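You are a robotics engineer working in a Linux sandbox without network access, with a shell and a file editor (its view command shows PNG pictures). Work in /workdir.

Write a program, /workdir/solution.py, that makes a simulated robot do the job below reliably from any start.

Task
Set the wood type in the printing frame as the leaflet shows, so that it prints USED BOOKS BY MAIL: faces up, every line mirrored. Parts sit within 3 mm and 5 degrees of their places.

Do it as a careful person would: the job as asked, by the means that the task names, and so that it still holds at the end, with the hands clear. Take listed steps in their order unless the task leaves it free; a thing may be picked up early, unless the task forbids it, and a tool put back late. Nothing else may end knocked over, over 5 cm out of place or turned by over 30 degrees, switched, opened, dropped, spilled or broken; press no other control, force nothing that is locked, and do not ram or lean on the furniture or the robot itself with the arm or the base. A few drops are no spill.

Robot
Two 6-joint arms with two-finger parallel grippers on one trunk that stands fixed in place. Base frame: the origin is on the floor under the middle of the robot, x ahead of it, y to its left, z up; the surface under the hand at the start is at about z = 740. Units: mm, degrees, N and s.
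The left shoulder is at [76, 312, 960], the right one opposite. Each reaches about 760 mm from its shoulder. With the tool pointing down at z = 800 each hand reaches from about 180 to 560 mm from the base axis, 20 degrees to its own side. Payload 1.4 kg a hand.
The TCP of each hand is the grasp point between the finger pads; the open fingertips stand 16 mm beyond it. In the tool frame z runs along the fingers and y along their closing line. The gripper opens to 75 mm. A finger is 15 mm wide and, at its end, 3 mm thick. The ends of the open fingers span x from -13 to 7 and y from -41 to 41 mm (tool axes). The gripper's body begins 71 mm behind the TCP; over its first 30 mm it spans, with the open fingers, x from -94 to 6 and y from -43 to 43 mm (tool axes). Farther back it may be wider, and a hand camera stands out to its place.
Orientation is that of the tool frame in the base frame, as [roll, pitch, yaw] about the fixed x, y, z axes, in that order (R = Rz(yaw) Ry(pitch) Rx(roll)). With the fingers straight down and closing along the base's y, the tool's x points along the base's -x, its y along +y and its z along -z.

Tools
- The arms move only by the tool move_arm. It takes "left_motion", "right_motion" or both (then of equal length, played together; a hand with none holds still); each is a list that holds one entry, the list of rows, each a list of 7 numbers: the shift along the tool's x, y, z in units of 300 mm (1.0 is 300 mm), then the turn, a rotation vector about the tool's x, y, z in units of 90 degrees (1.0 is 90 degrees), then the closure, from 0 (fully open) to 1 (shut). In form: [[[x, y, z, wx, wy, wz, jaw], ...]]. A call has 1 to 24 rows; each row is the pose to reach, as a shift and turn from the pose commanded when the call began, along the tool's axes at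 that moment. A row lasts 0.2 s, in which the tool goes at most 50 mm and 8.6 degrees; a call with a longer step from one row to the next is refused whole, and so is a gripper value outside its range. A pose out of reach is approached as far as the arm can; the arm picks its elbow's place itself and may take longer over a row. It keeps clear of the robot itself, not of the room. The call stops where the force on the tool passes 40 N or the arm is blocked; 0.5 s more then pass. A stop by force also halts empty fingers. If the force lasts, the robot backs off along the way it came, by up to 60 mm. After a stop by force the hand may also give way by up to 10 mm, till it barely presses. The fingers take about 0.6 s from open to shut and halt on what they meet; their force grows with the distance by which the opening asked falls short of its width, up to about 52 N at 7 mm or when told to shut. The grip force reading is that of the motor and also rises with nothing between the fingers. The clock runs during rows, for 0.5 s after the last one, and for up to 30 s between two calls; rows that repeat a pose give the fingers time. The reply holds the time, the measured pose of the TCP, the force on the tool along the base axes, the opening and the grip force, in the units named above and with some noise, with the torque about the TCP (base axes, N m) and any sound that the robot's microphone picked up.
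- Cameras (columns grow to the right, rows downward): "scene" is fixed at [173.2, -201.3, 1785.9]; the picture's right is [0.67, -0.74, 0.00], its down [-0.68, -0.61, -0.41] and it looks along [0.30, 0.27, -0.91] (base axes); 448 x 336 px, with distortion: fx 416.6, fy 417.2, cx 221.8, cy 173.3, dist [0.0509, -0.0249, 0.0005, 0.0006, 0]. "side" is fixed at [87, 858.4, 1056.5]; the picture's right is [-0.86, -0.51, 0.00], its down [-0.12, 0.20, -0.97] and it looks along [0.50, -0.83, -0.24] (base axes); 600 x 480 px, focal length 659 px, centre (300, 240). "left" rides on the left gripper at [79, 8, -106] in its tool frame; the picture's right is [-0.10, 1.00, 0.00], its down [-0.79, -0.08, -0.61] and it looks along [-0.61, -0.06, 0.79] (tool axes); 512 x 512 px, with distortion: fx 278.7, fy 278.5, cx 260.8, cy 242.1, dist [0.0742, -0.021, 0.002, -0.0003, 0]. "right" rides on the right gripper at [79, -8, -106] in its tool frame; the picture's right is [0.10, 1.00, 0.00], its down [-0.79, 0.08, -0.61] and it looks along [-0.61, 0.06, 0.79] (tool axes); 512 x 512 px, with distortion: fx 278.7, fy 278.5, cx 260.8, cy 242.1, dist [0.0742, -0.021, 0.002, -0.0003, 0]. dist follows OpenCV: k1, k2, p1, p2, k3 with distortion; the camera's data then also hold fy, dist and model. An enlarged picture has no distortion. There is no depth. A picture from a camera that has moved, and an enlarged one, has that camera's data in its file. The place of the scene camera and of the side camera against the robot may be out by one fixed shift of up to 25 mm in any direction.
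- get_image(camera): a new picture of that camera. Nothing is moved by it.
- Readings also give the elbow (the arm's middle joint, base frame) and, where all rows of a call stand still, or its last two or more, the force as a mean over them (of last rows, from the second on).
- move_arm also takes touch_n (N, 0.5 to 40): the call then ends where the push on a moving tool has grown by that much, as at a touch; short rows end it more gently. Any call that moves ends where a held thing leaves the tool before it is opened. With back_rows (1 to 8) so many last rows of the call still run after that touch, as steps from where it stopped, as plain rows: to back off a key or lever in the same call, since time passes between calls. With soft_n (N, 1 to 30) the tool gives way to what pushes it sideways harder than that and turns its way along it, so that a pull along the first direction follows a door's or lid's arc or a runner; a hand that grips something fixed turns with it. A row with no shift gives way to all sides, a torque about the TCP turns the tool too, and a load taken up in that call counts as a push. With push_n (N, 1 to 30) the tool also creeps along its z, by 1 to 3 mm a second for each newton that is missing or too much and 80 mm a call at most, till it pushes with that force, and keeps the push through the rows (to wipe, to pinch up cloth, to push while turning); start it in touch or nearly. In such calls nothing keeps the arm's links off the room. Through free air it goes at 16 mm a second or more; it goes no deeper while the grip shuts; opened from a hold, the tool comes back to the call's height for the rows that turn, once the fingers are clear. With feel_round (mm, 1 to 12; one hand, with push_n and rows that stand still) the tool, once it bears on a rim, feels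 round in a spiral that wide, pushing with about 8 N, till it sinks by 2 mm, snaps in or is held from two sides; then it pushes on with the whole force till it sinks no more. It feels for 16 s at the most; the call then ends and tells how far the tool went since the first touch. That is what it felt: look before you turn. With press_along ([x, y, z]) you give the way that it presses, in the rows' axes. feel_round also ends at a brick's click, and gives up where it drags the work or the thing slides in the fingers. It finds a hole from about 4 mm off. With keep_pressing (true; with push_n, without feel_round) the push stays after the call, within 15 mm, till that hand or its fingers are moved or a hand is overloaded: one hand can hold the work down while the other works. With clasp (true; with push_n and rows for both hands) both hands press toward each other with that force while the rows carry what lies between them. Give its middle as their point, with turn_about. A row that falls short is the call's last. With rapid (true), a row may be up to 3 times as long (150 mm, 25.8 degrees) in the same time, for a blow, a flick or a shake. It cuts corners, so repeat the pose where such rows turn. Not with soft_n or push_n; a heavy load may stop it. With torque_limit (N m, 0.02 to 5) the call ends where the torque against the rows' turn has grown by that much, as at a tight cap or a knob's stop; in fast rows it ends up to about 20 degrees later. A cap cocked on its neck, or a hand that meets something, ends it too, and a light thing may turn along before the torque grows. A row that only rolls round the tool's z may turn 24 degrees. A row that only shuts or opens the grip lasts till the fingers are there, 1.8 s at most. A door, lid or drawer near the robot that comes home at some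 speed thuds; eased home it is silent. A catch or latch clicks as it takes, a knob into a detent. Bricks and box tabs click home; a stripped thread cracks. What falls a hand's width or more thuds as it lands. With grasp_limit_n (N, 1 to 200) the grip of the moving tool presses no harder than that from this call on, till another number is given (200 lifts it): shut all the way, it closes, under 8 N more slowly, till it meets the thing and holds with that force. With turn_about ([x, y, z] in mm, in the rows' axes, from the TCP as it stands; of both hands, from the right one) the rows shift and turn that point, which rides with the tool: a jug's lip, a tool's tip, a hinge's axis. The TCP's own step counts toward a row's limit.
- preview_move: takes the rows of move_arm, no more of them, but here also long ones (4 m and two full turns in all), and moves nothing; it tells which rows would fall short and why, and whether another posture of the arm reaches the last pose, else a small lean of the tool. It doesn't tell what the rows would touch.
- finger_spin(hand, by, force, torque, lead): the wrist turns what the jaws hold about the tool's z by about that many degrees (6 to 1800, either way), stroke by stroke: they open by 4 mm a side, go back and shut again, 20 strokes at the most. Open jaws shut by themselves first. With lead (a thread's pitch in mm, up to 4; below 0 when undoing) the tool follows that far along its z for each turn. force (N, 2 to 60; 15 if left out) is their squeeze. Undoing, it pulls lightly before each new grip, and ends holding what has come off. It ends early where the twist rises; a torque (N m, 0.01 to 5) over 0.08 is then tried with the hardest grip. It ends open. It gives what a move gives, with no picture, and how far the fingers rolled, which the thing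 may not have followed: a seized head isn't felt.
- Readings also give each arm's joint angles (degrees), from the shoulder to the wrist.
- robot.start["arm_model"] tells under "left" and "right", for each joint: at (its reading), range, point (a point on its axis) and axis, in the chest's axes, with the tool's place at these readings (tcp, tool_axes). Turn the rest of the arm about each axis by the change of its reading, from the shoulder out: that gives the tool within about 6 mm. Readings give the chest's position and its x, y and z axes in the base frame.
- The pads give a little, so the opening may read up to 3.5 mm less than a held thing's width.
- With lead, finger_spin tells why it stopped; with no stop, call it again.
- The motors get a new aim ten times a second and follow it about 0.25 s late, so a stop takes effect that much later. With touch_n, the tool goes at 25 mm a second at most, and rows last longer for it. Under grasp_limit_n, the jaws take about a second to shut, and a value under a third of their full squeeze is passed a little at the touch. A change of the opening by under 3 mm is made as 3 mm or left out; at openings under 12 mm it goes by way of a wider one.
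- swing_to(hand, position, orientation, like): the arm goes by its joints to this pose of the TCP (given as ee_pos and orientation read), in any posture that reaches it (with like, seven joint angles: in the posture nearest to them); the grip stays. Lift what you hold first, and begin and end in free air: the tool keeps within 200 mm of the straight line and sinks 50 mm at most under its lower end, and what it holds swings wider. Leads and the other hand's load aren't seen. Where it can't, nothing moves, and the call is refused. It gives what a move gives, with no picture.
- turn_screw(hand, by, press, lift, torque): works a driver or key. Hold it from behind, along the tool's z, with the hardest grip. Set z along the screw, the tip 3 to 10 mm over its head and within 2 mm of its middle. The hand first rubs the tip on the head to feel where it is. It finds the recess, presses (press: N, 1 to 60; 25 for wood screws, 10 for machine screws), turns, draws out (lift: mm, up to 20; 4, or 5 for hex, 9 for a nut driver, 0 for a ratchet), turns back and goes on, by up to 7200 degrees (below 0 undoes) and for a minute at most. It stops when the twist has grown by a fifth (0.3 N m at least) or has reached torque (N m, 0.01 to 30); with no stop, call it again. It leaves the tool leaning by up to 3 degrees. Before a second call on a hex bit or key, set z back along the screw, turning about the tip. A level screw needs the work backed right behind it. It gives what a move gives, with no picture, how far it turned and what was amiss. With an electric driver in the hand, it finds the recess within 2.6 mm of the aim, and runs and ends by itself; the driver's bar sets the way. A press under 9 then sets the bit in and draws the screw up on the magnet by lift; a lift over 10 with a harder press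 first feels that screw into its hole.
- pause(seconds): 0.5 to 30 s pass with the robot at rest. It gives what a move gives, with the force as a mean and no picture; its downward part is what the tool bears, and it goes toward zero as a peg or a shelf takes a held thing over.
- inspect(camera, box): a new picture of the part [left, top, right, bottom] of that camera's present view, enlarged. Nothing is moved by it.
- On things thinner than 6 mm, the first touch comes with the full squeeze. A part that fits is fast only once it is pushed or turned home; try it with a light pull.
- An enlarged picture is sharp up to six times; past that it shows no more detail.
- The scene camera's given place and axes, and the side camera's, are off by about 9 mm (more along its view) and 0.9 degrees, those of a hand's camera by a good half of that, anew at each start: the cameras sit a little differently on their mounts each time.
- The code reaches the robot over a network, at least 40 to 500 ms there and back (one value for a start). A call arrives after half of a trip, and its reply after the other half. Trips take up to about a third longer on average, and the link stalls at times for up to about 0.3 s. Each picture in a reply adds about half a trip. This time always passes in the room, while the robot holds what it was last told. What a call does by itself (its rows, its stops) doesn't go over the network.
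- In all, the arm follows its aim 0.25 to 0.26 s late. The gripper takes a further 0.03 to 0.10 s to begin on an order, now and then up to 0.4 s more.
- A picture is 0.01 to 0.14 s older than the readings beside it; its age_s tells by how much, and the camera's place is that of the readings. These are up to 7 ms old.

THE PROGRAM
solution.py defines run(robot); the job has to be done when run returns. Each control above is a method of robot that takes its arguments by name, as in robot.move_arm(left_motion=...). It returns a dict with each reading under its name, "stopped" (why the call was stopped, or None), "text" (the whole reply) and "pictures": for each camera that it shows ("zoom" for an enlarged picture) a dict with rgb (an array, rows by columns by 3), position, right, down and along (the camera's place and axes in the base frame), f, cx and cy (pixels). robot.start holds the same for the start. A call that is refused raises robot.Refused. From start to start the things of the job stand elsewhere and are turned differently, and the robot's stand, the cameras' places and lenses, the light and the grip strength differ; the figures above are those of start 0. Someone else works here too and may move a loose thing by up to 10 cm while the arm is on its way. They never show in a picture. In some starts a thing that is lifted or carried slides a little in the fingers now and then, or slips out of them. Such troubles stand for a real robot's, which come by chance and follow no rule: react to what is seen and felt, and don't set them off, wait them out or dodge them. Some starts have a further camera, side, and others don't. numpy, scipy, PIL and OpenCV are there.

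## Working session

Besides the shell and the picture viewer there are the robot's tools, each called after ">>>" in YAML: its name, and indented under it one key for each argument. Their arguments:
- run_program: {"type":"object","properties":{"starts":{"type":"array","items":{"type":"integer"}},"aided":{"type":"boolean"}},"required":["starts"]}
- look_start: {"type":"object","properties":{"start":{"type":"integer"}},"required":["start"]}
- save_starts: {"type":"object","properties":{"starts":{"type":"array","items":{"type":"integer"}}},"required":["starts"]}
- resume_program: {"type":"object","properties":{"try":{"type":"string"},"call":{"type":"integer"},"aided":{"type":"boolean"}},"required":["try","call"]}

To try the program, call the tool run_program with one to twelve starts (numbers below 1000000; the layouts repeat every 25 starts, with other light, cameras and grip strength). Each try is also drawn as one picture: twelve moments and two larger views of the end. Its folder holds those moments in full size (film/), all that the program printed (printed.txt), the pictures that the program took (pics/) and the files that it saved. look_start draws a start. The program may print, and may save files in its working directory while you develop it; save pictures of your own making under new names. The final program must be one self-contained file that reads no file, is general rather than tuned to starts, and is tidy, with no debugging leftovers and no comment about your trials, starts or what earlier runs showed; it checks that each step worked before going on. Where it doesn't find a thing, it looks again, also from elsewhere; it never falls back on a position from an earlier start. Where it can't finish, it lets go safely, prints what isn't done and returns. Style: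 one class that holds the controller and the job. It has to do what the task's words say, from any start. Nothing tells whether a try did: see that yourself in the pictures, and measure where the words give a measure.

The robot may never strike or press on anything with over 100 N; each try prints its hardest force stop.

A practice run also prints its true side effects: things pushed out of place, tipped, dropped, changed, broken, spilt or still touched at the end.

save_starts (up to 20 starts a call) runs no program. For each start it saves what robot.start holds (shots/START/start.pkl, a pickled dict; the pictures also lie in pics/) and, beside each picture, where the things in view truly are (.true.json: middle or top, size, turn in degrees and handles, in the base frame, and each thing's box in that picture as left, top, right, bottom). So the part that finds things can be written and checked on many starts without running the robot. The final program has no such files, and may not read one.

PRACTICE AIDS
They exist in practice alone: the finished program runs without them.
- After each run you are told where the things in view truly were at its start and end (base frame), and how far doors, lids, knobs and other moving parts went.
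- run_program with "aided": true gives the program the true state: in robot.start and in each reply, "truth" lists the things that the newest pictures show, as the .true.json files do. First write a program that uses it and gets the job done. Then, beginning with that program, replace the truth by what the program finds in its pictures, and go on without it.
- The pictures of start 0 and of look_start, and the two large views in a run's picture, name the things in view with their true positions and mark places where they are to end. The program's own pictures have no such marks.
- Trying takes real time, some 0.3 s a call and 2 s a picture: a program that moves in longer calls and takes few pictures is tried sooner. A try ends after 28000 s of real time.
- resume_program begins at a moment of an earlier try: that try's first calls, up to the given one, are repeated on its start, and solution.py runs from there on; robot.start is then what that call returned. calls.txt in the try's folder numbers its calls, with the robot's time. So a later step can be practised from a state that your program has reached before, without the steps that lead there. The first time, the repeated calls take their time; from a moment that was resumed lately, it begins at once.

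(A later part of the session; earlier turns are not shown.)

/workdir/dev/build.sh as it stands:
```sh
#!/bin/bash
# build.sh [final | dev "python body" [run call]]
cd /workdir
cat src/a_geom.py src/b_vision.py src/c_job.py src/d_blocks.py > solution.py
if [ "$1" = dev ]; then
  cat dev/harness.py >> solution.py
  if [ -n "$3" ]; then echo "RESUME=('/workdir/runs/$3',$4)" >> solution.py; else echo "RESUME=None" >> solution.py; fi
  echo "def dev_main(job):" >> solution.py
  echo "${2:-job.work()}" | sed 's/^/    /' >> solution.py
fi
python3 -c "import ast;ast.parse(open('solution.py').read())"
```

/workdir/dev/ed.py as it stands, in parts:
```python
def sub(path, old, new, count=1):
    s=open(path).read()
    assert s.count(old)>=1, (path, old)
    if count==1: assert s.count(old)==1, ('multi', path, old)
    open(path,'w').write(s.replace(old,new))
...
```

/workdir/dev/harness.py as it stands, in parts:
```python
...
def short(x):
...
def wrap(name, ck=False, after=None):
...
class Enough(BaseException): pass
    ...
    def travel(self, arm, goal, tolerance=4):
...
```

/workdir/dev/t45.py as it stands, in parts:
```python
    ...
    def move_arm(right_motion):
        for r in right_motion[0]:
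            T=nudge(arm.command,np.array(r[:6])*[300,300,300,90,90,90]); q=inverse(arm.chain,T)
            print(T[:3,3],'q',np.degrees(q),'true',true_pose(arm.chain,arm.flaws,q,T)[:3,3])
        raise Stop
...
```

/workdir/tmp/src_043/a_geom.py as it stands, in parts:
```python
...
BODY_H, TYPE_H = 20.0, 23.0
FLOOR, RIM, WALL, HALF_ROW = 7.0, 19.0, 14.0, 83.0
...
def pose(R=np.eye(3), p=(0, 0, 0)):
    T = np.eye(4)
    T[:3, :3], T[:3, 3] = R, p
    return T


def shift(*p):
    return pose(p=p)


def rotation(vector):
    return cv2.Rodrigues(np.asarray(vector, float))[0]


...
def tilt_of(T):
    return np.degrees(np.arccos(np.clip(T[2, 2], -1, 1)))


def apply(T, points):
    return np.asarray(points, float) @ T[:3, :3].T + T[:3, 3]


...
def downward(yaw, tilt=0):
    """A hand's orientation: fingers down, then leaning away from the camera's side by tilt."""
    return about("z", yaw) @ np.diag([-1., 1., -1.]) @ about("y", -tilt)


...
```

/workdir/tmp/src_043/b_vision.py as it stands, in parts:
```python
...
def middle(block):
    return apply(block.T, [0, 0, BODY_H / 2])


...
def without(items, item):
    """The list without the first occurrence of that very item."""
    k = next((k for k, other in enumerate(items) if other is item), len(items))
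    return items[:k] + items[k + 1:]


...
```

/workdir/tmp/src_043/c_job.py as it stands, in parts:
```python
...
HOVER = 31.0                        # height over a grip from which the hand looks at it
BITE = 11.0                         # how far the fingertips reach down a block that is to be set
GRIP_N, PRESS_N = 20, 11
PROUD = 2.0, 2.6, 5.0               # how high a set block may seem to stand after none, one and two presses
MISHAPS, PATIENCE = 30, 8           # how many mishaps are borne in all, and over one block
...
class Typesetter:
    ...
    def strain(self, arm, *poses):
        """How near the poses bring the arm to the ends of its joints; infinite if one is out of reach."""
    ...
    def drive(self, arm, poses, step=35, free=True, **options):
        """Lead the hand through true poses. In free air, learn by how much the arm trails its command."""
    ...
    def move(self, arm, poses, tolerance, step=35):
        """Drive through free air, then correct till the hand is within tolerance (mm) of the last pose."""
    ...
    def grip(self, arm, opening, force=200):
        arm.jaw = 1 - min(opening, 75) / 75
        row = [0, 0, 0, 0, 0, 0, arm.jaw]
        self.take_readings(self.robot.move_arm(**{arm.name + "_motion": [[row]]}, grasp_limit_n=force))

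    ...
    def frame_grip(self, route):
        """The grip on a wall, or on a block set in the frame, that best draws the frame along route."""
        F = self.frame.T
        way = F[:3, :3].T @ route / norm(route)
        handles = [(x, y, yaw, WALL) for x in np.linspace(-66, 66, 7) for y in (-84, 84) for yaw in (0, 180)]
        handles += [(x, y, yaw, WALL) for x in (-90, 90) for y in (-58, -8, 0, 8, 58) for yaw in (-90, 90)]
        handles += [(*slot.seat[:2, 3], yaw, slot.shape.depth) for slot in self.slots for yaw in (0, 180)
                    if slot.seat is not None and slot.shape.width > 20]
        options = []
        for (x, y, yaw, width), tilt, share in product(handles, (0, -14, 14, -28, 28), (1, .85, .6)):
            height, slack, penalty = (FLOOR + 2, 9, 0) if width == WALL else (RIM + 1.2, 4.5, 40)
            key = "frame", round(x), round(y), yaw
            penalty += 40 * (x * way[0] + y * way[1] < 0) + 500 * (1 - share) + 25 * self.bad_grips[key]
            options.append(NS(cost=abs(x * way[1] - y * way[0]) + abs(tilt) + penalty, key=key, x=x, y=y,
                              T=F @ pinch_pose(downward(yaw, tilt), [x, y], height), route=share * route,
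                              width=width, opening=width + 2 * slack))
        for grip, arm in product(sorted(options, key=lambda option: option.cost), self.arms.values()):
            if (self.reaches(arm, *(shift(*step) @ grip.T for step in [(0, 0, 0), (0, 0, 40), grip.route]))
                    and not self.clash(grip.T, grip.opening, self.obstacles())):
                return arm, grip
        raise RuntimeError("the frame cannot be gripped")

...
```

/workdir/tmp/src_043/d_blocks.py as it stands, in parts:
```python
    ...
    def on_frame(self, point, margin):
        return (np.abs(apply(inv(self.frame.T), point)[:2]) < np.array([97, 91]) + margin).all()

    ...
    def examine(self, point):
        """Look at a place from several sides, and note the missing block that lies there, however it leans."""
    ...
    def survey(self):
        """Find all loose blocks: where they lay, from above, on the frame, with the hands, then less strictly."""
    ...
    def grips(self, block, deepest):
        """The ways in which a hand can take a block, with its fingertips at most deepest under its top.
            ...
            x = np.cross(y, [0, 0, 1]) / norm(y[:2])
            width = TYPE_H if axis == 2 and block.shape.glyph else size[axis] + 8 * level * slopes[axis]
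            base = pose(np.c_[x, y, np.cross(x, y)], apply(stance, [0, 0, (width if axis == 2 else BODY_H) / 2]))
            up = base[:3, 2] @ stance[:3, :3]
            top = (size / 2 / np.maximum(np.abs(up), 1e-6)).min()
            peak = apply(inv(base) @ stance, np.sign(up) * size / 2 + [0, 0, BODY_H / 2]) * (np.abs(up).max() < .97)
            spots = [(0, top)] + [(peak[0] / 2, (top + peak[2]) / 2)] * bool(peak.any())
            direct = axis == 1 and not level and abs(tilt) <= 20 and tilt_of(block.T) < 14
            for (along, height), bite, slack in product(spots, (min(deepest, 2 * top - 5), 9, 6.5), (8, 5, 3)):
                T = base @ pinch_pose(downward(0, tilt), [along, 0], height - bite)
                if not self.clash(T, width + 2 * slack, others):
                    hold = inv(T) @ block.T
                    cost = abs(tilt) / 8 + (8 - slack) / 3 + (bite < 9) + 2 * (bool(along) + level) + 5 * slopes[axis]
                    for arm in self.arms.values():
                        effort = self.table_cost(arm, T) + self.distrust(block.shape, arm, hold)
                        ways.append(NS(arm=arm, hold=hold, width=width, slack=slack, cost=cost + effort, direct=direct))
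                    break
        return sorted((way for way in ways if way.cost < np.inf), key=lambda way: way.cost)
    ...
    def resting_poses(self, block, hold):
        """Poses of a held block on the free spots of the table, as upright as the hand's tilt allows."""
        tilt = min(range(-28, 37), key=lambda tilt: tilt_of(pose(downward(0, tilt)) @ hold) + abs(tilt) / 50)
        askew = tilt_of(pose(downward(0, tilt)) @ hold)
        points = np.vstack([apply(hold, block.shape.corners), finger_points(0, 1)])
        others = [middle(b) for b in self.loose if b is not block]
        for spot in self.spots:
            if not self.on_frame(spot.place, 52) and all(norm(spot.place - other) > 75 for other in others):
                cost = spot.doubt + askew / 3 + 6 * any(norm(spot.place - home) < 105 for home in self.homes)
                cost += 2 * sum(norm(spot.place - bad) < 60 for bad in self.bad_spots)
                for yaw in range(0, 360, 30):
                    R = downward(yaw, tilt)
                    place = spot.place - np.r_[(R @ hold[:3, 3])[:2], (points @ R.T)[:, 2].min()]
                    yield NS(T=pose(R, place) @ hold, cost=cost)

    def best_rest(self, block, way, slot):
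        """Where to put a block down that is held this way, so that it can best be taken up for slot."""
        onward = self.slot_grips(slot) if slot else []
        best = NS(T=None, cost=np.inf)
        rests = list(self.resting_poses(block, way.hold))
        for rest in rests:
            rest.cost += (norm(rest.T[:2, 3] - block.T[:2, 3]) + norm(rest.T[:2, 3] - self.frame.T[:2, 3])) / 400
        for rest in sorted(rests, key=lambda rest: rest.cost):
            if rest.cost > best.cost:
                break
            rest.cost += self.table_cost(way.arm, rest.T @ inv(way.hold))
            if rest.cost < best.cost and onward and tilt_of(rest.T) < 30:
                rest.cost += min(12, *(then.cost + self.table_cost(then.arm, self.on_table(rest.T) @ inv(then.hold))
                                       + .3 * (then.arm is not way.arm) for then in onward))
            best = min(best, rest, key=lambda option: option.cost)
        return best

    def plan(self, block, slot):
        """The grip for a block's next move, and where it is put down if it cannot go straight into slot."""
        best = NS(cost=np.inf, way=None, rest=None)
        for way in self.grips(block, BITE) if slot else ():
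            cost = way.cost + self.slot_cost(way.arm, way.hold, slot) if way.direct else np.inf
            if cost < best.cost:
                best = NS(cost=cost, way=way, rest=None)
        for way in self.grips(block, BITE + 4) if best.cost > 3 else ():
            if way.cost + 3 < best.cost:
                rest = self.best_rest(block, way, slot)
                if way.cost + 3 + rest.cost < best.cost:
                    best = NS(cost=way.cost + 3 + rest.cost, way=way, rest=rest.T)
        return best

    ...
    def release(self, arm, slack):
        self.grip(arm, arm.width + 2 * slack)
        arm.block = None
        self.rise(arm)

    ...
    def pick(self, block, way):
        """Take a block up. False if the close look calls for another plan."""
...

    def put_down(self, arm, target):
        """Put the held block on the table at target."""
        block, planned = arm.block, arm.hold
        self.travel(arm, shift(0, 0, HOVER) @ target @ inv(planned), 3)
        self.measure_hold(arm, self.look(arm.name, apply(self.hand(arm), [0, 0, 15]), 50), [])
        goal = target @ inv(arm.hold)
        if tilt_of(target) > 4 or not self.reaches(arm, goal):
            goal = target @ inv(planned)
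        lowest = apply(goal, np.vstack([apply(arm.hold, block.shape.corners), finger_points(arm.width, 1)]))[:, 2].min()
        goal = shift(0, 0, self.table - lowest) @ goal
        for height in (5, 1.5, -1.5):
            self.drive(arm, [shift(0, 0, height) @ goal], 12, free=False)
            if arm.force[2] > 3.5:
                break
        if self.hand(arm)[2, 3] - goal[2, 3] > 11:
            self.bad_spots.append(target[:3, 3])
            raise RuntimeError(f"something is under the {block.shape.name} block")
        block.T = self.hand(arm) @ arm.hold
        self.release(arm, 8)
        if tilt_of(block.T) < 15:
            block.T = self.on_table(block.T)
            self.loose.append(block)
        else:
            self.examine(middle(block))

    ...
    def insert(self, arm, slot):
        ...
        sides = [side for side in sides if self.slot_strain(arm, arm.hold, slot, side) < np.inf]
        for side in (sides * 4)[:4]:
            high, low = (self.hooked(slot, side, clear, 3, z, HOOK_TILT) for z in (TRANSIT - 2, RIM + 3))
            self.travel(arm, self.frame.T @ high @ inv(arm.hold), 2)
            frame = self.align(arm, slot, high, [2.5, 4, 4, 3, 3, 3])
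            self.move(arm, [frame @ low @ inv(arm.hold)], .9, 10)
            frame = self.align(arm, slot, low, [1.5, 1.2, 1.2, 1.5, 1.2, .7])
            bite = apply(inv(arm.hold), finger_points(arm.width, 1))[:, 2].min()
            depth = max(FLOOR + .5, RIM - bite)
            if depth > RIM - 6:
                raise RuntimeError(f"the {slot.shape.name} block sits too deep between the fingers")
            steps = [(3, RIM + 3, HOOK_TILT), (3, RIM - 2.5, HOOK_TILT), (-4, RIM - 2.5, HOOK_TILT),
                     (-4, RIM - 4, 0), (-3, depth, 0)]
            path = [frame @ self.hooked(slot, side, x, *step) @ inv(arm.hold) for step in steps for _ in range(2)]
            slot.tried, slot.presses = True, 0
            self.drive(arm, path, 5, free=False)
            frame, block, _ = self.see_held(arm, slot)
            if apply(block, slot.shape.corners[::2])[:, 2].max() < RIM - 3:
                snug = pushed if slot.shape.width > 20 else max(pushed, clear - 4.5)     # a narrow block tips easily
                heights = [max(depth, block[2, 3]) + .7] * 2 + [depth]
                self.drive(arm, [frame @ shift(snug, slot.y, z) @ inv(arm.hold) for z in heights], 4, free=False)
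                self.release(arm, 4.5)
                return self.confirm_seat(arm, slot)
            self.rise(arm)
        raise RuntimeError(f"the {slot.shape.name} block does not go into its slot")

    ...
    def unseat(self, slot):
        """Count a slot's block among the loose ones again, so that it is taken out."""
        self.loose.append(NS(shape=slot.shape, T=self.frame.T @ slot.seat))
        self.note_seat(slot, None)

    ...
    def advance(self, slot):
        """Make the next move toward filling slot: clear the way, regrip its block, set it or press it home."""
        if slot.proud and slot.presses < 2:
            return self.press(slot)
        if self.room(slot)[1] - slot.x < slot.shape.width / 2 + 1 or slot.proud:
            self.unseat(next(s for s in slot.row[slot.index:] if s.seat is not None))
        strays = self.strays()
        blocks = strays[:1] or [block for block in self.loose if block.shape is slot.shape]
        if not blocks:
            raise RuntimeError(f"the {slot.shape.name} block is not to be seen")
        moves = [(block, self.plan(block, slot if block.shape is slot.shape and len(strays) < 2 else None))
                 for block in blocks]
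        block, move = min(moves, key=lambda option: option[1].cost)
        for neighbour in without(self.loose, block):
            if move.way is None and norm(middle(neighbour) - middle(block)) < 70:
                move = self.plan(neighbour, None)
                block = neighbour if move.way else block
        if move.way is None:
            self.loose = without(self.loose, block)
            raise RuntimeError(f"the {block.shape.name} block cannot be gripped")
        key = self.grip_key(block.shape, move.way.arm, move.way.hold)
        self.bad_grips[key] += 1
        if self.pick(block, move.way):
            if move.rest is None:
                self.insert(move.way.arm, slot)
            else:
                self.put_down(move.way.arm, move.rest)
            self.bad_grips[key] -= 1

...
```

```bash
cd /workdir && cat src/a_geom.py; cat dev/harness.py
```

```text
"""Sets wood type in a printing frame so that it prints USED BOOKS BY MAIL.

Lengths are in mm. A pose is a 4 x 4 matrix. The frame's x runs along its rows and its y toward
the HEAD rail; a block's x runs across its letter, its y toward the letter's top, its z to the face.
"""
from collections import Counter
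from itertools import islice, product
from types import SimpleNamespace as NS

import cv2
import numpy as np
from numpy.linalg import inv, norm
from scipy.optimize import least_squares
from scipy.spatial.transform import Rotation

# The forme as the leaflet shows it from above: each row's y, its blocks' depth, letters and widths.
LINES = [(58.6, 36, "*DESU*", (32, 27, 21, 24, 28, 32)),
         (0.0, 48, "SKOOB", (29, 33, 35, 35, 32)),
         (-58.6, 36, "LIAM YB", (22, 13, 29, 34, 15, 26, 25))]
SYMMETRIC = "*OI "
BODY_H, TYPE_H = 20.0, 23.0
FLOOR, RIM, WALL, HALF_ROW = 7.0, 19.0, 14.0, 83.0
PLAY, ROW_PLAY = 0.6, 2.0           # the room that a row leaves across and along it
TABLE = 740.0

# Mirrored outlines, in per cent of the half size of the letter.
GLYPHS = {
    "*": "0,-93 -28,-44 -89,-46 -56,0 -89,46 -28,44 0,93 28,44 89,46 56,0 89,-46 28,-44",
    "A": "-100,-100 -63,100 63,100 100,-100 29,-100 23,-68 -23,-68 -29,-100/-17,-35 17,-35 0,70",
    "B": "-68,-91 -89,-76 -100,-49 -100,-25 -92,-6 -78,5 -55,11 -83,21 -95,34 -95,64 -85,82 -64,94 "
         "-34,100 100,100 100,-100 -21,-100 -46,-97/20,-66 20,-7 -10,-8 -20,-17 -20,-52 -12,-62/"
         "20,24 20,69 -4,69 -15,63 -15,33 -5,25",
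    "D": "-78,-87 -95,-66 -100,-39 -100,61 -89,80 -68,93 -36,100 100,100 100,-100 -25,-100 -51,-97/"
         "18,-65 18,66 -12,63 -20,51 -20,-54 -12,-62",
    "E": "-100,-100 -100,-61 -1,-61 -1,-15 -90,-15 -90,23 -1,23 -1,61 -94,61 -94,100 100,100 100,-100",
    "I": "-100,-100 -100,100 100,100 100,-100",
    "K": "-100,-100 -48,8 -90,100 -13,100 23,22 23,100 100,100 100,-100 23,-100 23,-8 -20,-100",
    "L": "-100,-100 -100,-65 0,-65 0,100 100,100 100,-100",
    "M": "-100,-100 -100,100 -22,100 0,-24 22,100 100,100 100,-100 53,-100 53,38 23,-100 -23,-100 "
         "-53,38 -53,-100",
    "O": "-42,-97 -74,-87 -90,-73 -100,-50 -100,50 -90,75 -74,87 -42,97 0,100 42,97 74,87 90,75 "
         "100,50 100,-50 90,-73 74,-87 42,-97 0,-100/0,-64 14,-60 19,-50 19,50 14,60 0,64 -14,60 "
         "-19,50 -19,-50 -14,-60",
    "S": "-31,-100 -67,-91 -86,-78 -100,-55 -100,-28 -91,-15 -77,-3 11,41 21,53 11,63 -6,64 -16,56 "
         "-16,42 -96,42 -96,56 -84,78 -62,92 -23,100 23,100 62,92 85,80 97,61 97,39 75,15 -9,-27 "
         "-19,-38 -19,-58 -3,-64 14,-61 19,-53 19,-25 99,-25 98,-58 85,-79 62,-92 22,-100",
    "U": "-75,-87 -93,-70 -100,-52 -100,100 -21,100 -21,-50 -14,-61 0,-64 14,-61 21,-50 21,100 "
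         "100,100 100,-52 93,-70 75,-87 39,-97 0,-100 -39,-97",
    "Y": "-37,-100 -37,-33 -100,100 -23,100 0,35 23,100 100,100 37,-33 37,-100",
}

# Materials and their colours as log(red / green), log(blue / green).
GROUND, STEEL, BROWN, RED, WOOD, INK = range(6)
CHROMA = np.array([[-.3, -.15], [-.02, .05], [.26, -.2], [.95, -.12], [.23, -.5], [0, 0]])
PALE = np.array([.02, -.07])


# ---------------------------------------------------------------- geometry

def pose(R=np.eye(3), p=(0, 0, 0)):
    T = np.eye(4)
    T[:3, :3], T[:3, 3] = R, p
    return T


def shift(*p):
    return pose(p=p)


def rotation(vector):
    return cv2.Rodrigues(np.asarray(vector, float))[0]


def about(axis, degrees):
    return rotation(np.radians(degrees) * np.eye(3)["xyz".index(axis)])


def turn_of(T):
    return Rotation.from_matrix(T[:3, :3]).as_rotvec(degrees=True)


def yaw_of(T):
    return np.degrees(np.arctan2(T[1, 0] - T[0, 1], T[0, 0] + T[1, 1]))


def tilt_of(T):
    return np.degrees(np.arccos(np.clip(T[2, 2], -1, 1)))


def apply(T, points):
    return np.asarray(points, float) @ T[:3, :3].T + T[:3, 3]


def nudge(T, d):
    """T shifted (mm) and turned (degrees) in its own axes."""
    return T @ pose(rotation(np.radians(d[3:])), d[:3])


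def offset(A, B):
    """The nudge that takes A to B."""
    D = inv(A) @ B
    return np.r_[D[:3, 3], turn_of(D)]


def downward(yaw, tilt=0):
    """A hand's orientation: fingers down, then leaning away from the camera's side by tilt."""
    return about("z", yaw) @ np.diag([-1., 1., -1.]) @ about("y", -tilt)


def pinch_pose(R, point, height):
    """The hand's pose in orientation R with its pads over point and its fingertips down at height."""
    lowest = min((R @ [corner, 0, 16])[2] for corner in (-7, 6))
    return pose(R, np.r_[point - (R @ [-2, 0, 12])[:2], height - lowest])


def angle_about(axis, a, b):
    return np.arctan2(axis @ np.cross(a, b), a @ b - (a @ axis) * (b @ axis))


# ---------------------------------------------------------------- arm kinematics

JOINTS = [0, 1, 3, 4, 5, 6]
JOINT_MARGIN = np.array([10, 5, 35, 3, 10, 5])      # a nearly straight elbow may snap through
ELBOW_LEAST = np.radians(33)
BEAM_FRONT, BEAM_TOP = 182.0, 895.0
HAND = np.array([*product((10, -94), (-48, 48), (-71, -150)), *product((98,), (-20, 20), (-90, -125)),
                 (0, -61, -90), (0, 61, -90)])


def make_chain(model, chest):
    axes = np.array(model["axis"])[JOINTS] @ chest[:3, :3].T
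    axes /= norm(axes, axis=1, keepdims=True)
    points = apply(chest, np.array(model["point"])[JOINTS])
    tip = chest @ pose(Rotation.from_matrix(np.transpose(model["tool_axes"])).as_matrix(), model["tcp"])
    return NS(at=np.radians(model["at"])[JOINTS], limits=np.radians(model["range"])[JOINTS], axes=axes,
              points=points, tip=tip, wrist=points[4] + axes[4] * (axes[4] @ (points[5] - points[4])))


def forward(chain, q):
    """The tool's pose, and the lever (m) of the hand's weight about each joint."""
    T, axes, points = np.eye(4), [], []
    for axis, point, angle in zip(chain.axes, chain.points, q - chain.at):
        axes.append(T[:3, :3] @ axis)
        points.append(apply(T, point))
        R = rotation(axis * angle)
        T = T @ pose(R, point - R @ point)
    T = T @ chain.tip
    axes, reach = np.array(axes), apply(T, [-40, 0, -110]) - np.array(points)
    return T, (axes[:, 1] * reach[:, 0] - axes[:, 0] * reach[:, 1]) / 1000


def inverse(chain, T):
    """Joint angles for a pose of the tool, elbow up; the arm is stretched out if that is too far."""
    (swivel, pitch, _, _, lean, roll), (base, shoulder, elbow, knuckle, _, _) = chain.axes, chain.points
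    M = T @ inv(chain.tip)
    wrist = apply(M, chain.wrist) - base
    d1 = angle_about(swivel, chain.wrist - base, wrist)
    back = rotation(-swivel * d1)
    R = back @ M[:3, :3]
    now = angle_about(lean, pitch, roll)
    d5 = np.sign(now) * np.arccos(np.clip(pitch @ R @ roll, -1, 1)) - now
    d234 = angle_about(pitch, rotation(lean * d5) @ roll, R @ roll)
    d6 = angle_about(roll, lean, rotation(-lean * d5) @ rotation(-pitch * d234) @ R @ lean)
    span = back @ wrist + base + rotation(pitch * d234) @ (knuckle - chain.wrist) - shoulder
    upper, fore = elbow - shoulder, knuckle - elbow
    now = angle_about(pitch, upper, fore)
    cosine = (span @ span - upper @ upper - fore @ fore) / (2 * norm(upper) * norm(fore))
    d3 = np.sign(now) * np.arccos(np.clip(cosine, -1, 1)) - now
    d2 = angle_about(pitch, upper + rotation(pitch * d3) @ fore, span)
    return (chain.at + [d1, d2, d3, d234 - d2 - d3, d5, d6] + np.pi) % (2 * np.pi) - np.pi


def joint_error(chain, flaws, q):
    """True minus read joint angles: a fixed offset plus the sag under the hand's weight."""
    return np.radians(flaws[:6] + np.r_[0, flaws[6:9], 0, 0] * forward(chain, q)[1])


def true_pose(chain, flaws, q, T):
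    """Where something on the hand truly is that the readings put at T; the last flaws shift the whole arm."""
    return shift(*flaws[9:]) @ forward(chain, q + joint_error(chain, flaws, q))[0] @ inv(forward(chain, q)[0]) @ T



# ======================= development harness =======================
import gzip, pickle, time, os, traceback, functools
np.set_printoptions(precision=1, suppress=True, linewidth=220)
class Proxy:
    def __init__(s, r, n=0):
        s.r = r; s.n = n; s.start = r.start; s.Refused = r.Refused; s.last = r.start; s.clock = 0; s.truth = None
    def __getattr__(s, k):
        f = getattr(s.r, k)
        def call(**a):
            out = f(**a); s.n += 1
            if out.get('truth'): s.truth = out['truth']
            if 'left_ee_pos' in out: s.last = out; s.clock = out.get('clock', 0)
            if out.get('stopped'): log('   STOP', out['stopped'])
            if 'short by' in out.get('text','') and k=='move_arm': log('   SHORT', [l for l in out['text'].split('\n') if 'short by' in l])
            return out
        return call
P = None; DEPTH = [0]; VIEWS = []; T0 = time.time(); LOG = []
def log(*a):
    LOG.append(f'[{P.n} {P.clock:.0f}s] ' + ' ' * DEPTH[0] + ' '.join(str(x) for x in a))
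    with open('log.txt', 'a') as f: f.write(LOG[-1] + '\n')
def short(x):
    if isinstance(x, np.ndarray) and x.shape == (4, 4): return f'<{x[:3,3]} y{yaw_of(x):.1f} t{tilt_of(x):.1f}>' if x[2,2] > -.5 else f'<{x[:3,3]} ty{yaw_of(x@pose(downward(0))):.1f} t{180-tilt_of(x):.1f}>'
    if isinstance(x, NS):
        if hasattr(x, 'chain'): return x.name
        if hasattr(x, 'rgb'): return 'view'
        if hasattr(x, 'letter'): return x.name
        if hasattr(x, 'row'): return f'slot({x.shape.name},{x.x:.0f},{x.y:.0f})'
        return '{' + ' '.join(f'{k}={short(v)}' for k, v in vars(x).items() if k not in ('info', 'rank') and not (k == 'shape' and not hasattr(v, 'letter'))) + '}'
    if isinstance(x, (list, tuple)): return '[' + ','.join(short(y) for y in x[:4]) + (',..]' if len(x) > 4 else ']')
    if isinstance(x, (float, np.floating)): return f'{x:.2f}'
    return str(x)
def checkpoint(self, name):
    pickle.dump({k: v for k, v in vars(self).items() if k != 'robot'}, f := gzip.open(f'ck_{P.n}.pkl', 'wb', 1)); f.close(); log('CK', name)
def wrap(name, ck=False, after=None):
    if not hasattr(Typesetter, name): return
    f = getattr(Typesetter, name)
    @functools.wraps(f)
    def g(self, *a, **k):
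        if ck: checkpoint(self, name)
        at = len(LOG); log(name, *map(short, a)) if not after else None; DEPTH[0] += 1
        try:
            out = f(self, *a, **k)
        except Exception as e:
            log('!!', name, repr(e)); raise
        finally:
            DEPTH[0] -= 1
        if after: after(self, out, *a, **k)
        elif out is not None: log(' ->', short(out))
        return out
    setattr(Typesetter, name, g)
def after_drive(self, out, arm, poses, *a, **k):
    H = self.hand(arm)
    log('drive', arm.name, len(poses), short(poses[-1]), 'miss', H[:3, 3] - poses[-1][:3, 3], turn_of(H @ inv(poses[-1])), 'lead', arm.lead, 'F', P.last[arm.name + '_wrist_force'], 'w', arm.opening)
def after_look(self, view, name, *a):
    view.n = P.n; view.fits = []; view.gain = self.gains[name]; view.name = name; VIEWS.append(view); flush(); log('look', name, *map(short, a), 'f', round(view.f))
def flush(all=False):
    while len(VIEWS) > (0 if all else 5):
        v = VIEWS.pop(0)
        os.makedirs('v', exist_ok=True)
        d = dict(vars(v)); d['bodies'] = [b.T for b in d.get('bodies', ())]; d['rgb'] = cv2.imencode('.jpg', np.clip(v.rgb / v.gain + .5, 0, 255).astype(np.uint8), [1, 98, cv2.IMWRITE_JPEG_SAMPLING_FACTOR, cv2.IMWRITE_JPEG_SAMPLING_FACTOR_444])[1]; d['free'] = cv2.imencode('.png', v.free.astype(np.uint8))[1]
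        pickle.dump(d, open(f'v/{v.n}.pkl', 'wb'))
_fit = fit
def fit(view, shape, T, *a, **k):
    out = _fit(view, shape, T, *a, **k)
    if hasattr(view, 'fits'): view.fits.append((getattr(shape, 'letter', None), getattr(shape, 'depth', None), T, out.T, out.score)); view.last = (a[:2], [(getattr(o.shape, 'letter', None), getattr(o.shape, 'depth', None), o.T) for o in (a[2] if len(a) > 2 else ())])
    return out
def after_cal(self, out):
    log('calibrate', 'table', round(self.table, 1), [short(T) for T in self.frame_places], len(self.sightings))
    for a in self.arms.values(): log('   ', a.name, a.flaws, a.mount)
wrap('drive', after=after_drive); wrap('look', after=after_look); wrap('calibrate', after=after_cal)
wrap('grip', after=lambda self, out, arm, *a: log('grip', arm.name, a, arm.opening, P.last[arm.name + '_gripper_force']))
for n_ in ('fetch_frame', 'study_frame', 'advance', 'survey', 'proofread', 'insert', 'examine', 'take_stock'): wrap(n_, ck=True)
for n_ in 'see_fingertips find_frame spot_frame align_scene frame_grip draw_frame refind_frame plan pick put_down sight scan release free_hands align look_into press unseat'.split(): wrap(n_)
def after_hold(self, out, arm, view, others): log('hold', offset(pose(np.round(arm.hold[:3, :3])), arm.hold), 'score', round(max(f[4] for f in view.fits if f[0] is not None), 2), len(view.fits))
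wrap('measure_hold', after=after_hold)
wrap('still_there', after=lambda self, out, b: log('still', b.shape.name, out, round(VIEWS[-1].fits[-1][4], 2), middle(NS(T=VIEWS[-1].fits[-1][3])) - middle(b)))
wrap('see_row', after=lambda self, out, *a: log('row', offset(self.frame.T, out[1]), round(max(f[4] for f in out[0].fits), 2), len(out[0].fits)))
wrap('see_held', after=lambda self, out, arm, slot: log('held', offset(shift(slot.x, slot.y, FLOOR), out[1])))
def after_seat(self, out, view, frame, slot, *a):
    f = BEST[0]; log('seat', short(slot), 'None' if out is None else 'ok', offset(frame @ shift(slot.x, slot.y, FLOOR), f.T) if out is None else out, [round(float(b.score), 2) for b in BEST[:0:-1][:2]], 'face', round(FACE[0], 2)); del BEST[1:]
wrap('seat_miss', after=after_seat)
_lean = recognise_leaning
def recognise_leaning(views, *a):
    t = time.process_time(); out = _lean(views, *a); log('leaning', [v.n for v in views], short(a[0]), short(a[2]), '->', short(out), round(time.process_time() - t), 's')
    return out
_best = best_fit; BEST = [0]
def best_fit(*a, **k):
    BEST[0] = _best(*a, **k); BEST.insert(1, BEST[0]) if hasattr(a[1], 'letter') and not k and len(a) < 6 else None; return BEST[0]
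_face = face_match; FACE = [0]
def face_match(*a):
    FACE[0] = _face(*a); return FACE[0]
_ident = Typesetter.identify
def identify(self, view, point, *a):
    n = len(self.loose); k = len(view.fits); _ident(self, view, point, *a)
    log('identify', point, short(self.loose[-1]) if len(self.loose) > n else None, [(f[0], f[1], round(yaw_of(f[3])), round(float(f[4]), 2)) for f in view.fits[k:]])
Typesetter.identify = identify
def run(robot):
    global P
    P = Proxy(robot, RESUME[1] if RESUME else 0)
    if RESUME:
        job = Typesetter.__new__(Typesetter); vars(job).update(pickle.load((gzip.open if open(fn := f'{RESUME[0]}/ck_{RESUME[1]}.pkl', 'rb').read(1) == b'\x1f' else open)(fn, 'rb'))); job.robot = P; upgrade(job)
    else:
        job = Typesetter(P)
    try:
        dev_main(job)
    except Exception:
        print(traceback.format_exc()[-900:]); log(traceback.format_exc())
    checkpoint(job, 'end'); flush(True)
    print('set', sum(s.seat is not None for s in job.slots), 'real', round(time.time() - T0), 's; calls', P.n, '; mishaps', sum('!!' in l for l in LOG))

def upgrade(job):
    for a in job.arms.values(): vars(a).setdefault('adrift', False)
    for s in job.slots: vars(s).setdefault('proud', False); vars(s).setdefault('presses', 0); vars(s).setdefault('tried', s.seat is not None)
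    vars(job).setdefault('unchecked', list(job.slots))
    for key, shape in job.shapes.items():
        vars(shape).update(vars(block_shape(shape.letter, shape.width, shape.depth)))
    job.bare_frame = frame_shape(); job.frame.shape = forme_shape(job.bare_frame, job.slots); vars(job.frame).setdefault('drift', np.eye(4)); vars(job.frame).setdefault('home', job.frame_places[0] if len(job.frame_places) > 1 else None)
    for k, v in dict(returns=5, searched=[], shaken=False, homes=[], bad_spots=[], bad_grips=Counter()).items(): vars(job).setdefault(k, v)
    for k, v in vars(Typesetter(job.robot)).items() if 'pictures' in job.robot.start and len(job.robot.start['pictures']) > 2 else ():
        vars(job).setdefault(k, v)

class Enough(BaseException): pass
def stress(job, p=.3, minutes=70, frame_share=.7):
    global MISHAPS, PATIENCE
    MISHAPS, PATIENCE = 60, 12
    rng = np.random.default_rng(int(abs(job.arms['left'].read[0, 3]) * 1000) + int(time.time()) % 1000)
    plain = Typesetter.travel
    def travel(self, arm, goal, tolerance=4):
        if time.time() - T0 > minutes * 60: raise Enough()
        if arm.block and self.holding(arm) and rng.random() < p and P.n - LAST[0] > 5:
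            for _ in range(40):
                if rng.random() < frame_share or not self.loose:
                    filled = [s for s in self.slots if s.seat is not None]
                    s = self.slots[rng.integers(min(18, len(filled) + 3))]
                    where = apply(self.frame.T, [s.x + rng.normal() * 18, s.y + rng.normal() * 18, 0])
                else:
                    where = middle(self.loose[rng.integers(len(self.loose))]) + rng.normal(size=3) * 20
                R = about('z', rng.normal() * rng.choice([3, 35])) @ goal[:3, :3]
                T = self.lifted(arm, pose(R, np.r_[where[:2], self.table]))
                if self.reaches(arm, T):
                    plain(self, arm, T, 8)
                    log('DROP', short(arm.block.shape), short(self.hand(arm) @ arm.hold), 'in frame', apply(inv(self.frame.T), self.hand(arm)[:3, 3]))
                    self.grip(arm, arm.width + 8); self.grip(arm, 0); LAST[0] = P.n
                    raise RuntimeError('dropped ' + arm.block.shape.name)
        return plain(self, arm, goal, tolerance)
    Typesetter.travel = travel
    try: job.work()
    except Enough: print('time is up')
LAST = [0]
```

```bash
cd /workdir && cat solution.py && cat dev/last.py && sed -n '540,552p' runs/043_start21/calls.txt | cut -c1-260
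```

```text
import numpy as np
def run(robot):
    def tell(r, w): print(w, r['right_ee_pos'], r['right_orientation'], 'F', r['right_wrist_force'], r['right_wrist_torque'], r['right_width'], r['right_gripper_force'])
    box = [200, 190, 350, 340]
    tell(robot.move_arm(right_motion=[[[0, 0, 0, 0, 0, 0, 1]] * 3], grasp_limit_n=1), 'ease')
    robot.inspect(camera='right', box=box)
    tell(robot.move_arm(right_motion=[[[0, 0, 0, 0, 0, 0, 1 - 39 / 75]]]), 'open')
    robot.inspect(camera='right', box=box)
import cv2,glob,sys,numpy as np
rows=[]
for run in sys.argv[2:]:
    fs=sorted(glob.glob(f'/workdir/runs/{run}/pics/*zoom.png'),key=lambda f:int(f.split('/')[-1].split('_')[0]))
    rows+=[cv2.resize(np.clip(cv2.imread(f)*1.3,0,255).astype(np.uint8),(280,280),interpolation=cv2.INTER_AREA) for f in fs[-int(sys.argv[1]):]]
W=min(5,len(rows))
while len(rows)%W: rows.append(rows[0]*0)
cv2.imwrite('/workdir/tmp/show.png',np.vstack([np.hstack(rows[i:i+W]) for i in range(0,len(rows),W)]))
540 1011.8 s inspect
541 1015.5 s move_arm
542 1015.7 s inspect
543 1019.1 s move_arm
544 1019.3 s inspect
545 1025.4 s move_arm
546 1025.5 s inspect
547 1028.7 s move_arm
548 1029.8 s move_arm
549 1031.1 s move_arm
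550 1031.3 s inspect
551 1035.8 s move_arm
552 1036.0 s inspect
```

```bash
cd /workdir && cat > solution.py <<'EOF'
import numpy as np
def run(robot):
    def tell(r, w): print(w, r['right_ee_pos'], r['right_orientation'], 'F', r['right_wrist_force'], r['right_wrist_torque'], r['right_width'], r['right_gripper_force'])
    box = [200, 190, 350, 340]
    robot.inspect(camera='right', box=box)
    tell(robot.move_arm(right_motion=[[[0, 0, 0, 0, 0, 0, 1]] * 3], grasp_limit_n=1), 'ease')
    tell(robot.move_arm(right_motion=[[[0, 0, 0, 0, 0, 0, 1 - 39 / 75]]]), 'open')
    robot.inspect(camera='right', box=box)
    tell(robot.pause(seconds=1), 'pause')
    robot.inspect(camera='right', box=box)
    tell(robot.move_arm(right_motion=[[[0, 0, 0, 0, 0, 0, 1 - 45 / 75]]]), 'open')
    robot.inspect(camera='right', box=box)
    tell(robot.move_arm(right_motion=[[[0, 0, -.05, 0, 0, 0, 1 - 45 / 75], [0, 0, -.1, 0, 0, 0, 1 - 45 / 75]]]), 'up')
    robot.inspect(camera='right', box=box)
EOF
```

```text
(no output)
```

>>> resume_program:
  try: "runs/043_start21"
  call: 547

```text
start 21: the program ran to its end; ended at 1037 s after 10 calls; force stops 0; side effects: none; picture: runs/048_start21/film.png
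truly, at the start (base frame, mm): printing frame middle [540.0, -45.0, 749.0], turned 13.0 degrees; star block middle [635.0, 270.0, 756.0], turned -89.0 degrees; letter u block middle [529.0, 293.0, 756.0], turned -102.0 degrees; letter s block middle [475.0, 198.0, 756.0], turned -90.0 degrees; letter e block middle [555.0, 342.0, 756.0], turned -88.0 degrees; letter d block middle [475.0, -310.0, 756.0], turned -89.0 degrees; star block middle [635.0, -238.0, 756.0], turned -89.0 degrees; large letter b block middle [475.0, 342.0, 756.0], turned -87.0 degrees; large letter o block middle [555.0, -238.0, 756.0], turned -94.0 degrees; large letter o block middle [555.0, 198.0, 756.0], turned -95.0 degrees; large letter k block middle [475.0, -382.0, 756.0], turned -86.0 degrees; large letter s block middle [635.0, 342.0, 756.0], turned -89.0 degrees; letter b block middle [475.0, 270.0, 756.0], turned -87.0 degrees; letter y block middle [475.0, -238.0, 756.0], turned -92.0 degrees; blank block middle [555.0, -310.0, 754.0], turned -89.0 degrees; letter m block middle [635.0, 198.0, 756.0], turned -93.0 degrees
truly, at the end (base frame, mm): printing frame middle [374.0, -43.0, 749.0], turned 14.0 degrees; star block middle [295.0, -3.0, 758.0], turned -166.0 degrees; letter u block middle [394.0, 22.0, 758.0], turned 14.0 degrees; letter s block middle [369.0, 16.0, 758.0], turned 14.0 degrees; letter e block middle [347.0, 10.0, 758.0], turned 14.0 degrees; letter d block middle [324.0, 4.0, 758.0], turned 14.0 degrees; star block middle [424.0, 30.0, 758.0], turned -166.0 degrees; large letter b block middle [438.0, -27.0, 758.0], turned 15.0 degrees; large letter o block middle [371.0, -44.0, 758.0], turned -166.0 degrees; large letter o block middle [405.0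, -35.0, 758.0], turned -166.0 degrees; large letter k block middle [338.0, -53.0, 758.0], turned 14.0 degrees; large letter s block middle [308.0, -60.0, 758.0], turned 14.0 degrees; letter b block middle [475.0, 270.0, 756.0], turned -87.0 degrees; letter y block middle [475.0, -238.0, 756.0], turned -92.0 degrees; blank block middle [555.0, -310.0, 754.0], turned -89.0 degrees; letter m block middle [635.0, 198.0, 756.0], turned -93.0 degrees
ease [333.9, -104.8, 777.1] [176.6, 4.7, -166.9] F [-0.6, 0.7, -0.8] [0.03, -0.01, 0.01] 35.9 5.3
open [333.2, -105.3, 777.1] [176.6, 4.6, -166.9] F [1.3, -0.2, 1.9] [-0.06, -0.02, 0.01] 36.7 0.0
pause [332.9, -105.5, 777.2] [176.7, 4.4, -167.0] F [0.9, 0.0, 0.1] [-0.04, -0.01, 0.0] 37.1 0.1
open [332.8, -105.3, 777.1] [176.5, 4.6, -167.1] F [-0.2, -0.1, 0.6] [0.0, 0.01, 0.0] 44.9 0.1
up [330.6, -108.5, 805.2] [176.5, 4.5, -167.1] F [0.0, 0.2, -0.2] [0.02, 0.0, 0.0] 44.9 0.0
```

```bash
cd /workdir && python3 dev/last.py 5 048_start21
```

```text
(no output)
```

View /workdir/tmp/show.png

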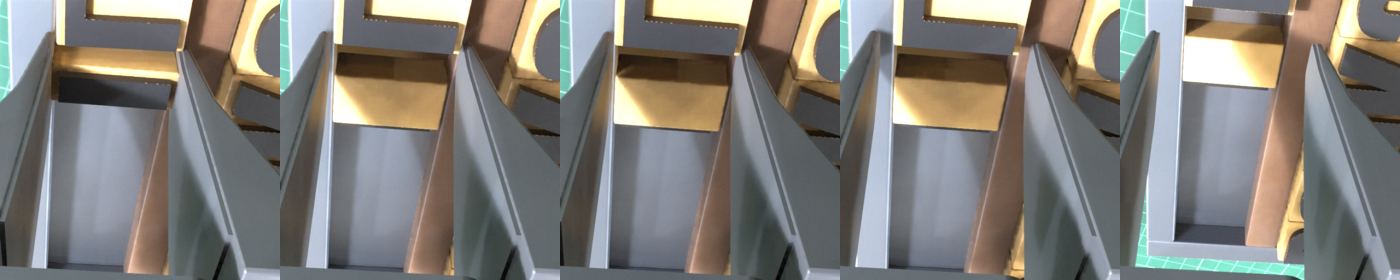

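```bash
cd /workdir && grep -n "def block_shape" -A32 src/b_vision.py | head -60; grep -n "def finger_points" -A8 src/b_vision.py; grep -n "def righted" -A10 src/b_vision.py; cat dev/ed.py; grep -n "CK advance" runs/044_start21/log.txt | tail -8; grep -n "advance slot(I\|advance slot(letter i" -i runs/044_start2[14]/log.txt
```

```text
59:def block_shape(letter, width, depth):
60-    size = np.array([width - 4, depth - 5]) / 200
61-    glyph = [np.array([point.split(",") for point in outline.split()], float) * size
62-             for outline in GLYPHS.get(letter, "").split("/") if outline]
63-    box = ((-width / 2, -depth / 2, 0), (width / 2, depth / 2, BODY_H), WOOD)
64-    shape = make_shape([box], 2, .2, glyph, RED if letter == "*" else INK)
65-    shape.letter, shape.width, shape.depth = letter, width, depth
66-    shape.name = {"*": "star", " ": "blank"}.get(letter, ("large " if depth > 40 else "") + letter)
67-    return shape
68-
69-
70-def middle(block):
71-    return apply(block.T, [0, 0, BODY_H / 2])
72-
73-
74-def righted(block, axis):
75-    """A block's pose once it is turned about its middle till that axis of it is level."""
76-    way = block.T[:3, axis]
77-    turn = rotation(-np.arcsin(way[2]) * np.cross(way, [0, 0, 1]) / norm(way[:2]))
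78-    return pose(turn, middle(block) - turn @ middle(block)) @ block.T
79-
80-
81-def rise_of(shape, miss):
82-    """How far a block's foot stands above the floor at most, when it is off its place by miss."""
83-    return np.inf if miss is None else apply(nudge(np.eye(4), miss), shape.corners[::2])[:, 2].max()
84-
85-
86-def without(items, item):
87-    """The list without the first occurrence of that very item."""
88-    k = next((k for k, other in enumerate(items) if other is item), len(items))
89-    return items[:k] + items[k + 1:]
90-
91-
104:def finger_points(opening, sign, grow=0.0):
105-    """The corners of one finger in the tool's axes."""
106-    section = [*product((6, -7), (0, 4), (16,)), *product((6, -80), (0, 28), (-60,))]
107-    return np.array([(x + grow * np.sign(x), sign * (opening / 2 + y + (grow if y else -grow)), z + grow)
108-                     for x, y, z in section])
109-
110-
111-def cast(bodies, eye, directions):
112-    """Distance, material and face of the first surface that each ray meets."""
74:def righted(block, axis):
75-    """A block's pose once it is turned about its middle till that axis of it is level."""
76-    way = block.T[:3, axis]
77-    turn = rotation(-np.arcsin(way[2]) * np.cross(way, [0, 0, 1]) / norm(way[:2]))
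78-    return pose(turn, middle(block) - turn @ middle(block)) @ block.T
79-
80-
81-def rise_of(shape, miss):
82-    """How far a block's foot stands above the floor at most, when it is off its place by miss."""
83-    return np.inf if miss is None else apply(nudge(np.eye(4), miss), shape.corners[::2])[:, 2].max()
84-
def sub(path, old, new, count=1):
    s=open(path).read()
    assert s.count(old)>=1, (path, old)
    if count==1: assert s.count(old)==1, ('multi', path, old)
    open(path,'w').write(s.replace(old,new))
def between(path, start, end, new):
    s=open(path).read(); i=s.index(start); j=s.index(end,i)
    open(path,'w').write(s[:i]+new+s[j:])
A,B,C,D=['/workdir/src/%s.py'%n for n in ('a_geom','b_vision','c_job','d_blocks')]
678:[358 686s] CK advance
730:[385 737s] CK advance
789:[413 786s] CK advance
840:[437 833s] CK advance
896:[464 885s] CK advance
927:[484 924s] CK advance
979:[508 963s] CK advance
1018:[533 1005s] CK advance
runs/044_start21/log.txt:980:[508 963s] advance slot(I,-54,-59)
runs/044_start21/log.txt:1019:[533 1005s] advance slot(I,-54,-59)
runs/044_start24/log.txt:987:[523 932s] advance slot(I,-54,-59)
runs/044_start24/log.txt:1018:[543 964s] advance slot(I,-54,-59)
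```

```bash
cd /workdir && python3 - <<'EOF'
exec(open('dev/ed.py').read())
sub(C,'''BITE = 11.0                         # how far the fingertips reach down a block that is to be set
''','''BITE = 11.0                         # how far the fingertips reach down a block that is to be set
NARROW_BITE = 6.8                   # a narrow block tips easily, so it has to stand on the floor before it is let go
''')
sub(B,'''    shape.letter, shape.width, shape.depth = letter, width, depth
''','''    shape.letter, shape.width, shape.depth, shape.narrow = letter, width, depth, width < BODY_H
''')
sub(C,'''if slot.seat is not None and slot.shape.width > 20]''','''if slot.seat is not None and not slot.shape.narrow]''')
sub(D,'''            for (along, height), bite, slack in product(spots, (min(deepest, 2 * top - 5), 9, 6.5), (8, 5, 3)):
''','''            bites = sorted({min(bite, deepest, 2 * top - 5) for bite in (deepest, 9, 6.5)}, reverse=True)
            for (along, height), bite, slack in product(spots, bites, (8, 5, 3)):
''')
sub(D,'''        for way in self.grips(block, BITE) if slot else ():
''','''        for way in self.grips(block, NARROW_BITE if block.shape.narrow else BITE) if slot else ():
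''')
sub(D,'''                cost = spot.doubt + askew / 3 + 6 * any(norm(spot.place - home) < 105 for home in self.homes)
                cost += 2 * sum(norm(spot.place - bad) < 60 for bad in self.bad_spots)
''','''                cost = spot.doubt + askew / (1 if block.shape.narrow else 3) + 12 * (askew >= 45)
                cost += 6 * any(norm(spot.place - home) < 105 for home in self.homes)
                cost += 2 * sum(norm(spot.place - bad) < 60 for bad in self.bad_spots)
''')
sub(D,'''onward and tilt_of(rest.T) < 30:''','''onward and tilt_of(rest.T) < 45:''')
sub(D,'''        block.T = self.hand(arm) @ arm.hold
        self.release(arm, 8)
        if tilt_of(block.T) < 15:
''','''        block.T = self.hand(arm) @ arm.hold
        if block.shape.narrow and 15 <= tilt_of(block.T) < 55:
            self.stand_up(arm)
        self.release(arm, 8)
        if tilt_of(block.T) < 15:
''')
sub(D,'''    def put_down(self, arm, target):
''','''    def stand_up(self, arm):
        """Roll a leaning block upright on its low edge. It turns between the fingers, which only just hold it."""
        block, hand = arm.block, self.hand(arm)
        edge = min(apply(block.T, block.shape.corners), key=lambda corner: corner[2])
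        axis, lever = np.cross(block.T[:3, 2], [0, 0, 1]), apply(hand, [-1, 0, 12]) - edge
        route = rotation(axis / norm(axis) * np.radians(tilt_of(block.T))) @ lever - lever
        self.grip(arm, 0, 1)
        for share in (0, .7, 1.4):
            self.drive(arm, [shift(*share * route - [0, 0, 3]) @ hand], 3, free=False)

    def put_down(self, arm, target):
''')
sub(D,'''            depth = max(FLOOR + .5, RIM - bite)
''','''            depth = max(FLOOR - 1, RIM - bite)
''')
sub(D,'''                snug = pushed if slot.shape.width > 20 else max(pushed, clear - 4.5)     # a narrow block tips easily
                heights = [max(depth, block[2, 3]) + .7] * 2 + [depth]
''','''                snug = max(pushed, clear - 4.5) if slot.shape.narrow else pushed
                heights = [max(depth, block[2, 3], FLOOR) + .7] * 2 + [depth]
''')
sub(D,'''        if move.way is None:
            self.loose = without(self.loose, block)
''','''        if move.way is None:
            gaps = [norm(middle(block) - apply(self.frame.T @ s.seat, [0, 0, BODY_H / 2])) if s.seat is not None
                    else np.inf for s in self.slots]
            if min(gaps) < 50:
                return self.unseat(self.slots[np.argmin(gaps)])
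            self.loose = without(self.loose, block)
''')
EOF
cat >> dev/harness.py <<'EOF'
wrap('stand_up')
def the(job, letter):
    return next(b for b in job.loose if b.shape.letter == letter)
def topple(job, rng, letter='I'):
    for _ in range(5):
        b = the(job, letter)
        if tilt_of(b.T) > 60: return
        ways = [w for w in job.grips(b, 9) if w.width > 30]
        way = ways[0]
        if not job.pick(b, way): continue
        arm = way.arm
        for _ in range(200):
            spot = job.spots[rng.integers(len(job.spots))]
            if job.on_frame(spot.place, 60) or spot.doubt > 1.5 or any(norm(spot.place - middle(o)) < 90 for o in job.loose): continue
            T = pose(downward(rng.uniform(0, 360), 36), spot.place + [0, 0, 38])
            if job.strain(arm, T, shift(0, 0, 40) @ T) < .5: break
        job.travel(arm, T, 4); b.T = job.hand(arm) @ arm.hold
        job.release(arm, 8); job.examine(middle(b))
        if not any(o.shape.letter == letter for o in job.loose): job.survey()
        print('toppled', short(the(job, letter).T))
def cycles(job, n, letter='I'):
    rng = np.random.default_rng(int(time.time()))
    slot = next(s for s in job.slots if s.shape.letter == letter)
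    for k in range(n):
        topple(job, rng, letter)
        for c in range(4):
            b = the(job, letter)
            if tilt_of(b.T) < 15: break
            job.advance(slot)
            if not any(o.shape.letter == letter for o in job.loose): job.survey()
            print('  cycle', c, short(the(job, letter).T))
EOF
dev/build.sh dev 'cycles(job, 4)' 044_start24 523; awk 'length>120' src/*.py
```

```text
(no output)
```

>>> resume_program:
  try: "runs/044_start24"
  call: 523

```text
start 24: the program ran to its end; ended at 932 s after 0 calls; force stops 0; side effects: none; picture: runs/049_start24/film.png
truly, at the start (base frame, mm): printing frame middle [574.0, 7.0, 749.0], turned 85.0 degrees; star block middle [635.0, 270.0, 756.0], turned -89.0 degrees; letter u block middle [555.0, 270.0, 756.0], turned -91.0 degrees; letter s block middle [475.0, 198.0, 756.0], turned -90.0 degrees; letter e block middle [555.0, 342.0, 756.0], turned -88.0 degrees; letter d block middle [475.0, -310.0, 756.0], turned -88.0 degrees; star block middle [635.0, -238.0, 756.0], turned -89.0 degrees; large letter b block middle [475.0, 342.0, 756.0], turned -87.0 degrees; large letter o block middle [555.0, -238.0, 756.0], turned -94.0 degrees; large letter o block middle [555.0, 198.0, 756.0], turned -95.0 degrees; large letter k block middle [475.0, -382.0, 756.0], turned -86.0 degrees; large letter s block middle [635.0, 342.0, 756.0], turned -89.0 degrees; letter b block middle [475.0, 270.0, 756.0], turned -87.0 degrees; letter y block middle [475.0, -238.0, 756.0], turned -92.0 degrees; blank block middle [555.0, -310.0, 754.0], turned -89.0 degrees; letter m block middle [635.0, 198.0, 756.0], turned -93.0 degrees
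truly, at the end (base frame, mm): printing frame middle [363.0, 4.0, 749.0], turned 85.0 degrees; star block middle [310.0, 74.0, 758.0], turned -95.0 degrees; letter u block middle [307.0, 44.0, 758.0], turned 85.0 degrees; letter s block middle [305.0, 18.0, 758.0], turned 85.0 degrees; letter e block middle [303.0, -5.0, 758.0], turned 85.0 degrees; letter d block middle [301.0, -29.0, 758.0], turned 85.0 degrees; star block middle [299.0, -58.0, 758.0], turned -95.0 degrees; large letter b block middle [368.0, 69.0, 758.0], turned 85.0 degrees; large letter o block middle [363.0, 0.0, 758.0], turned -95.0 degrees; large letter o block middle [365.0, 35.0, 758.0], turned -95.0 degrees; large letter k block middle [360.0, -34.0, 758.0], turned 85.0 degrees; large letter s block middle [357.0, -64.0, 758.0], turned 85.0 degrees; letter b block middle [475.0, 270.0, 756.0], turned -87.0 degrees; letter y block middle [475.0, -238.0, 756.0], turned -92.0 degrees; blank block middle [555.0, -310.0, 754.0], turned -89.0 degrees; letter m block middle [610.0, 185.0, 756.0], turned -93.0 degrees
Traceback (most recent call last):
  File "solution.py", line 1965, in run
    dev_main(job)
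    ~~~~~~~~^^^^^
  File "solution.py", line 2043, in dev_main
    cycles(job, 4)
    ~~~~~~^^^^^^^^
  File "solution.py", line 2034, in cycles
    topple(job, rng, letter)
    ~~~~~~^^^^^^^^^^^^^^^^^^
  File "solution.py", line 2018, in topple
    way = ways[0]
          ~~~~^^^
IndexError: list index out of range

set 12 real 394 s; calls 523 ; mishaps 0
```

```bash
cd /workdir && dev/build.sh dev 'job.advance(job.due()[0]); cycles(job, 4)' 044_start24 523
```

```text
(no output)
```

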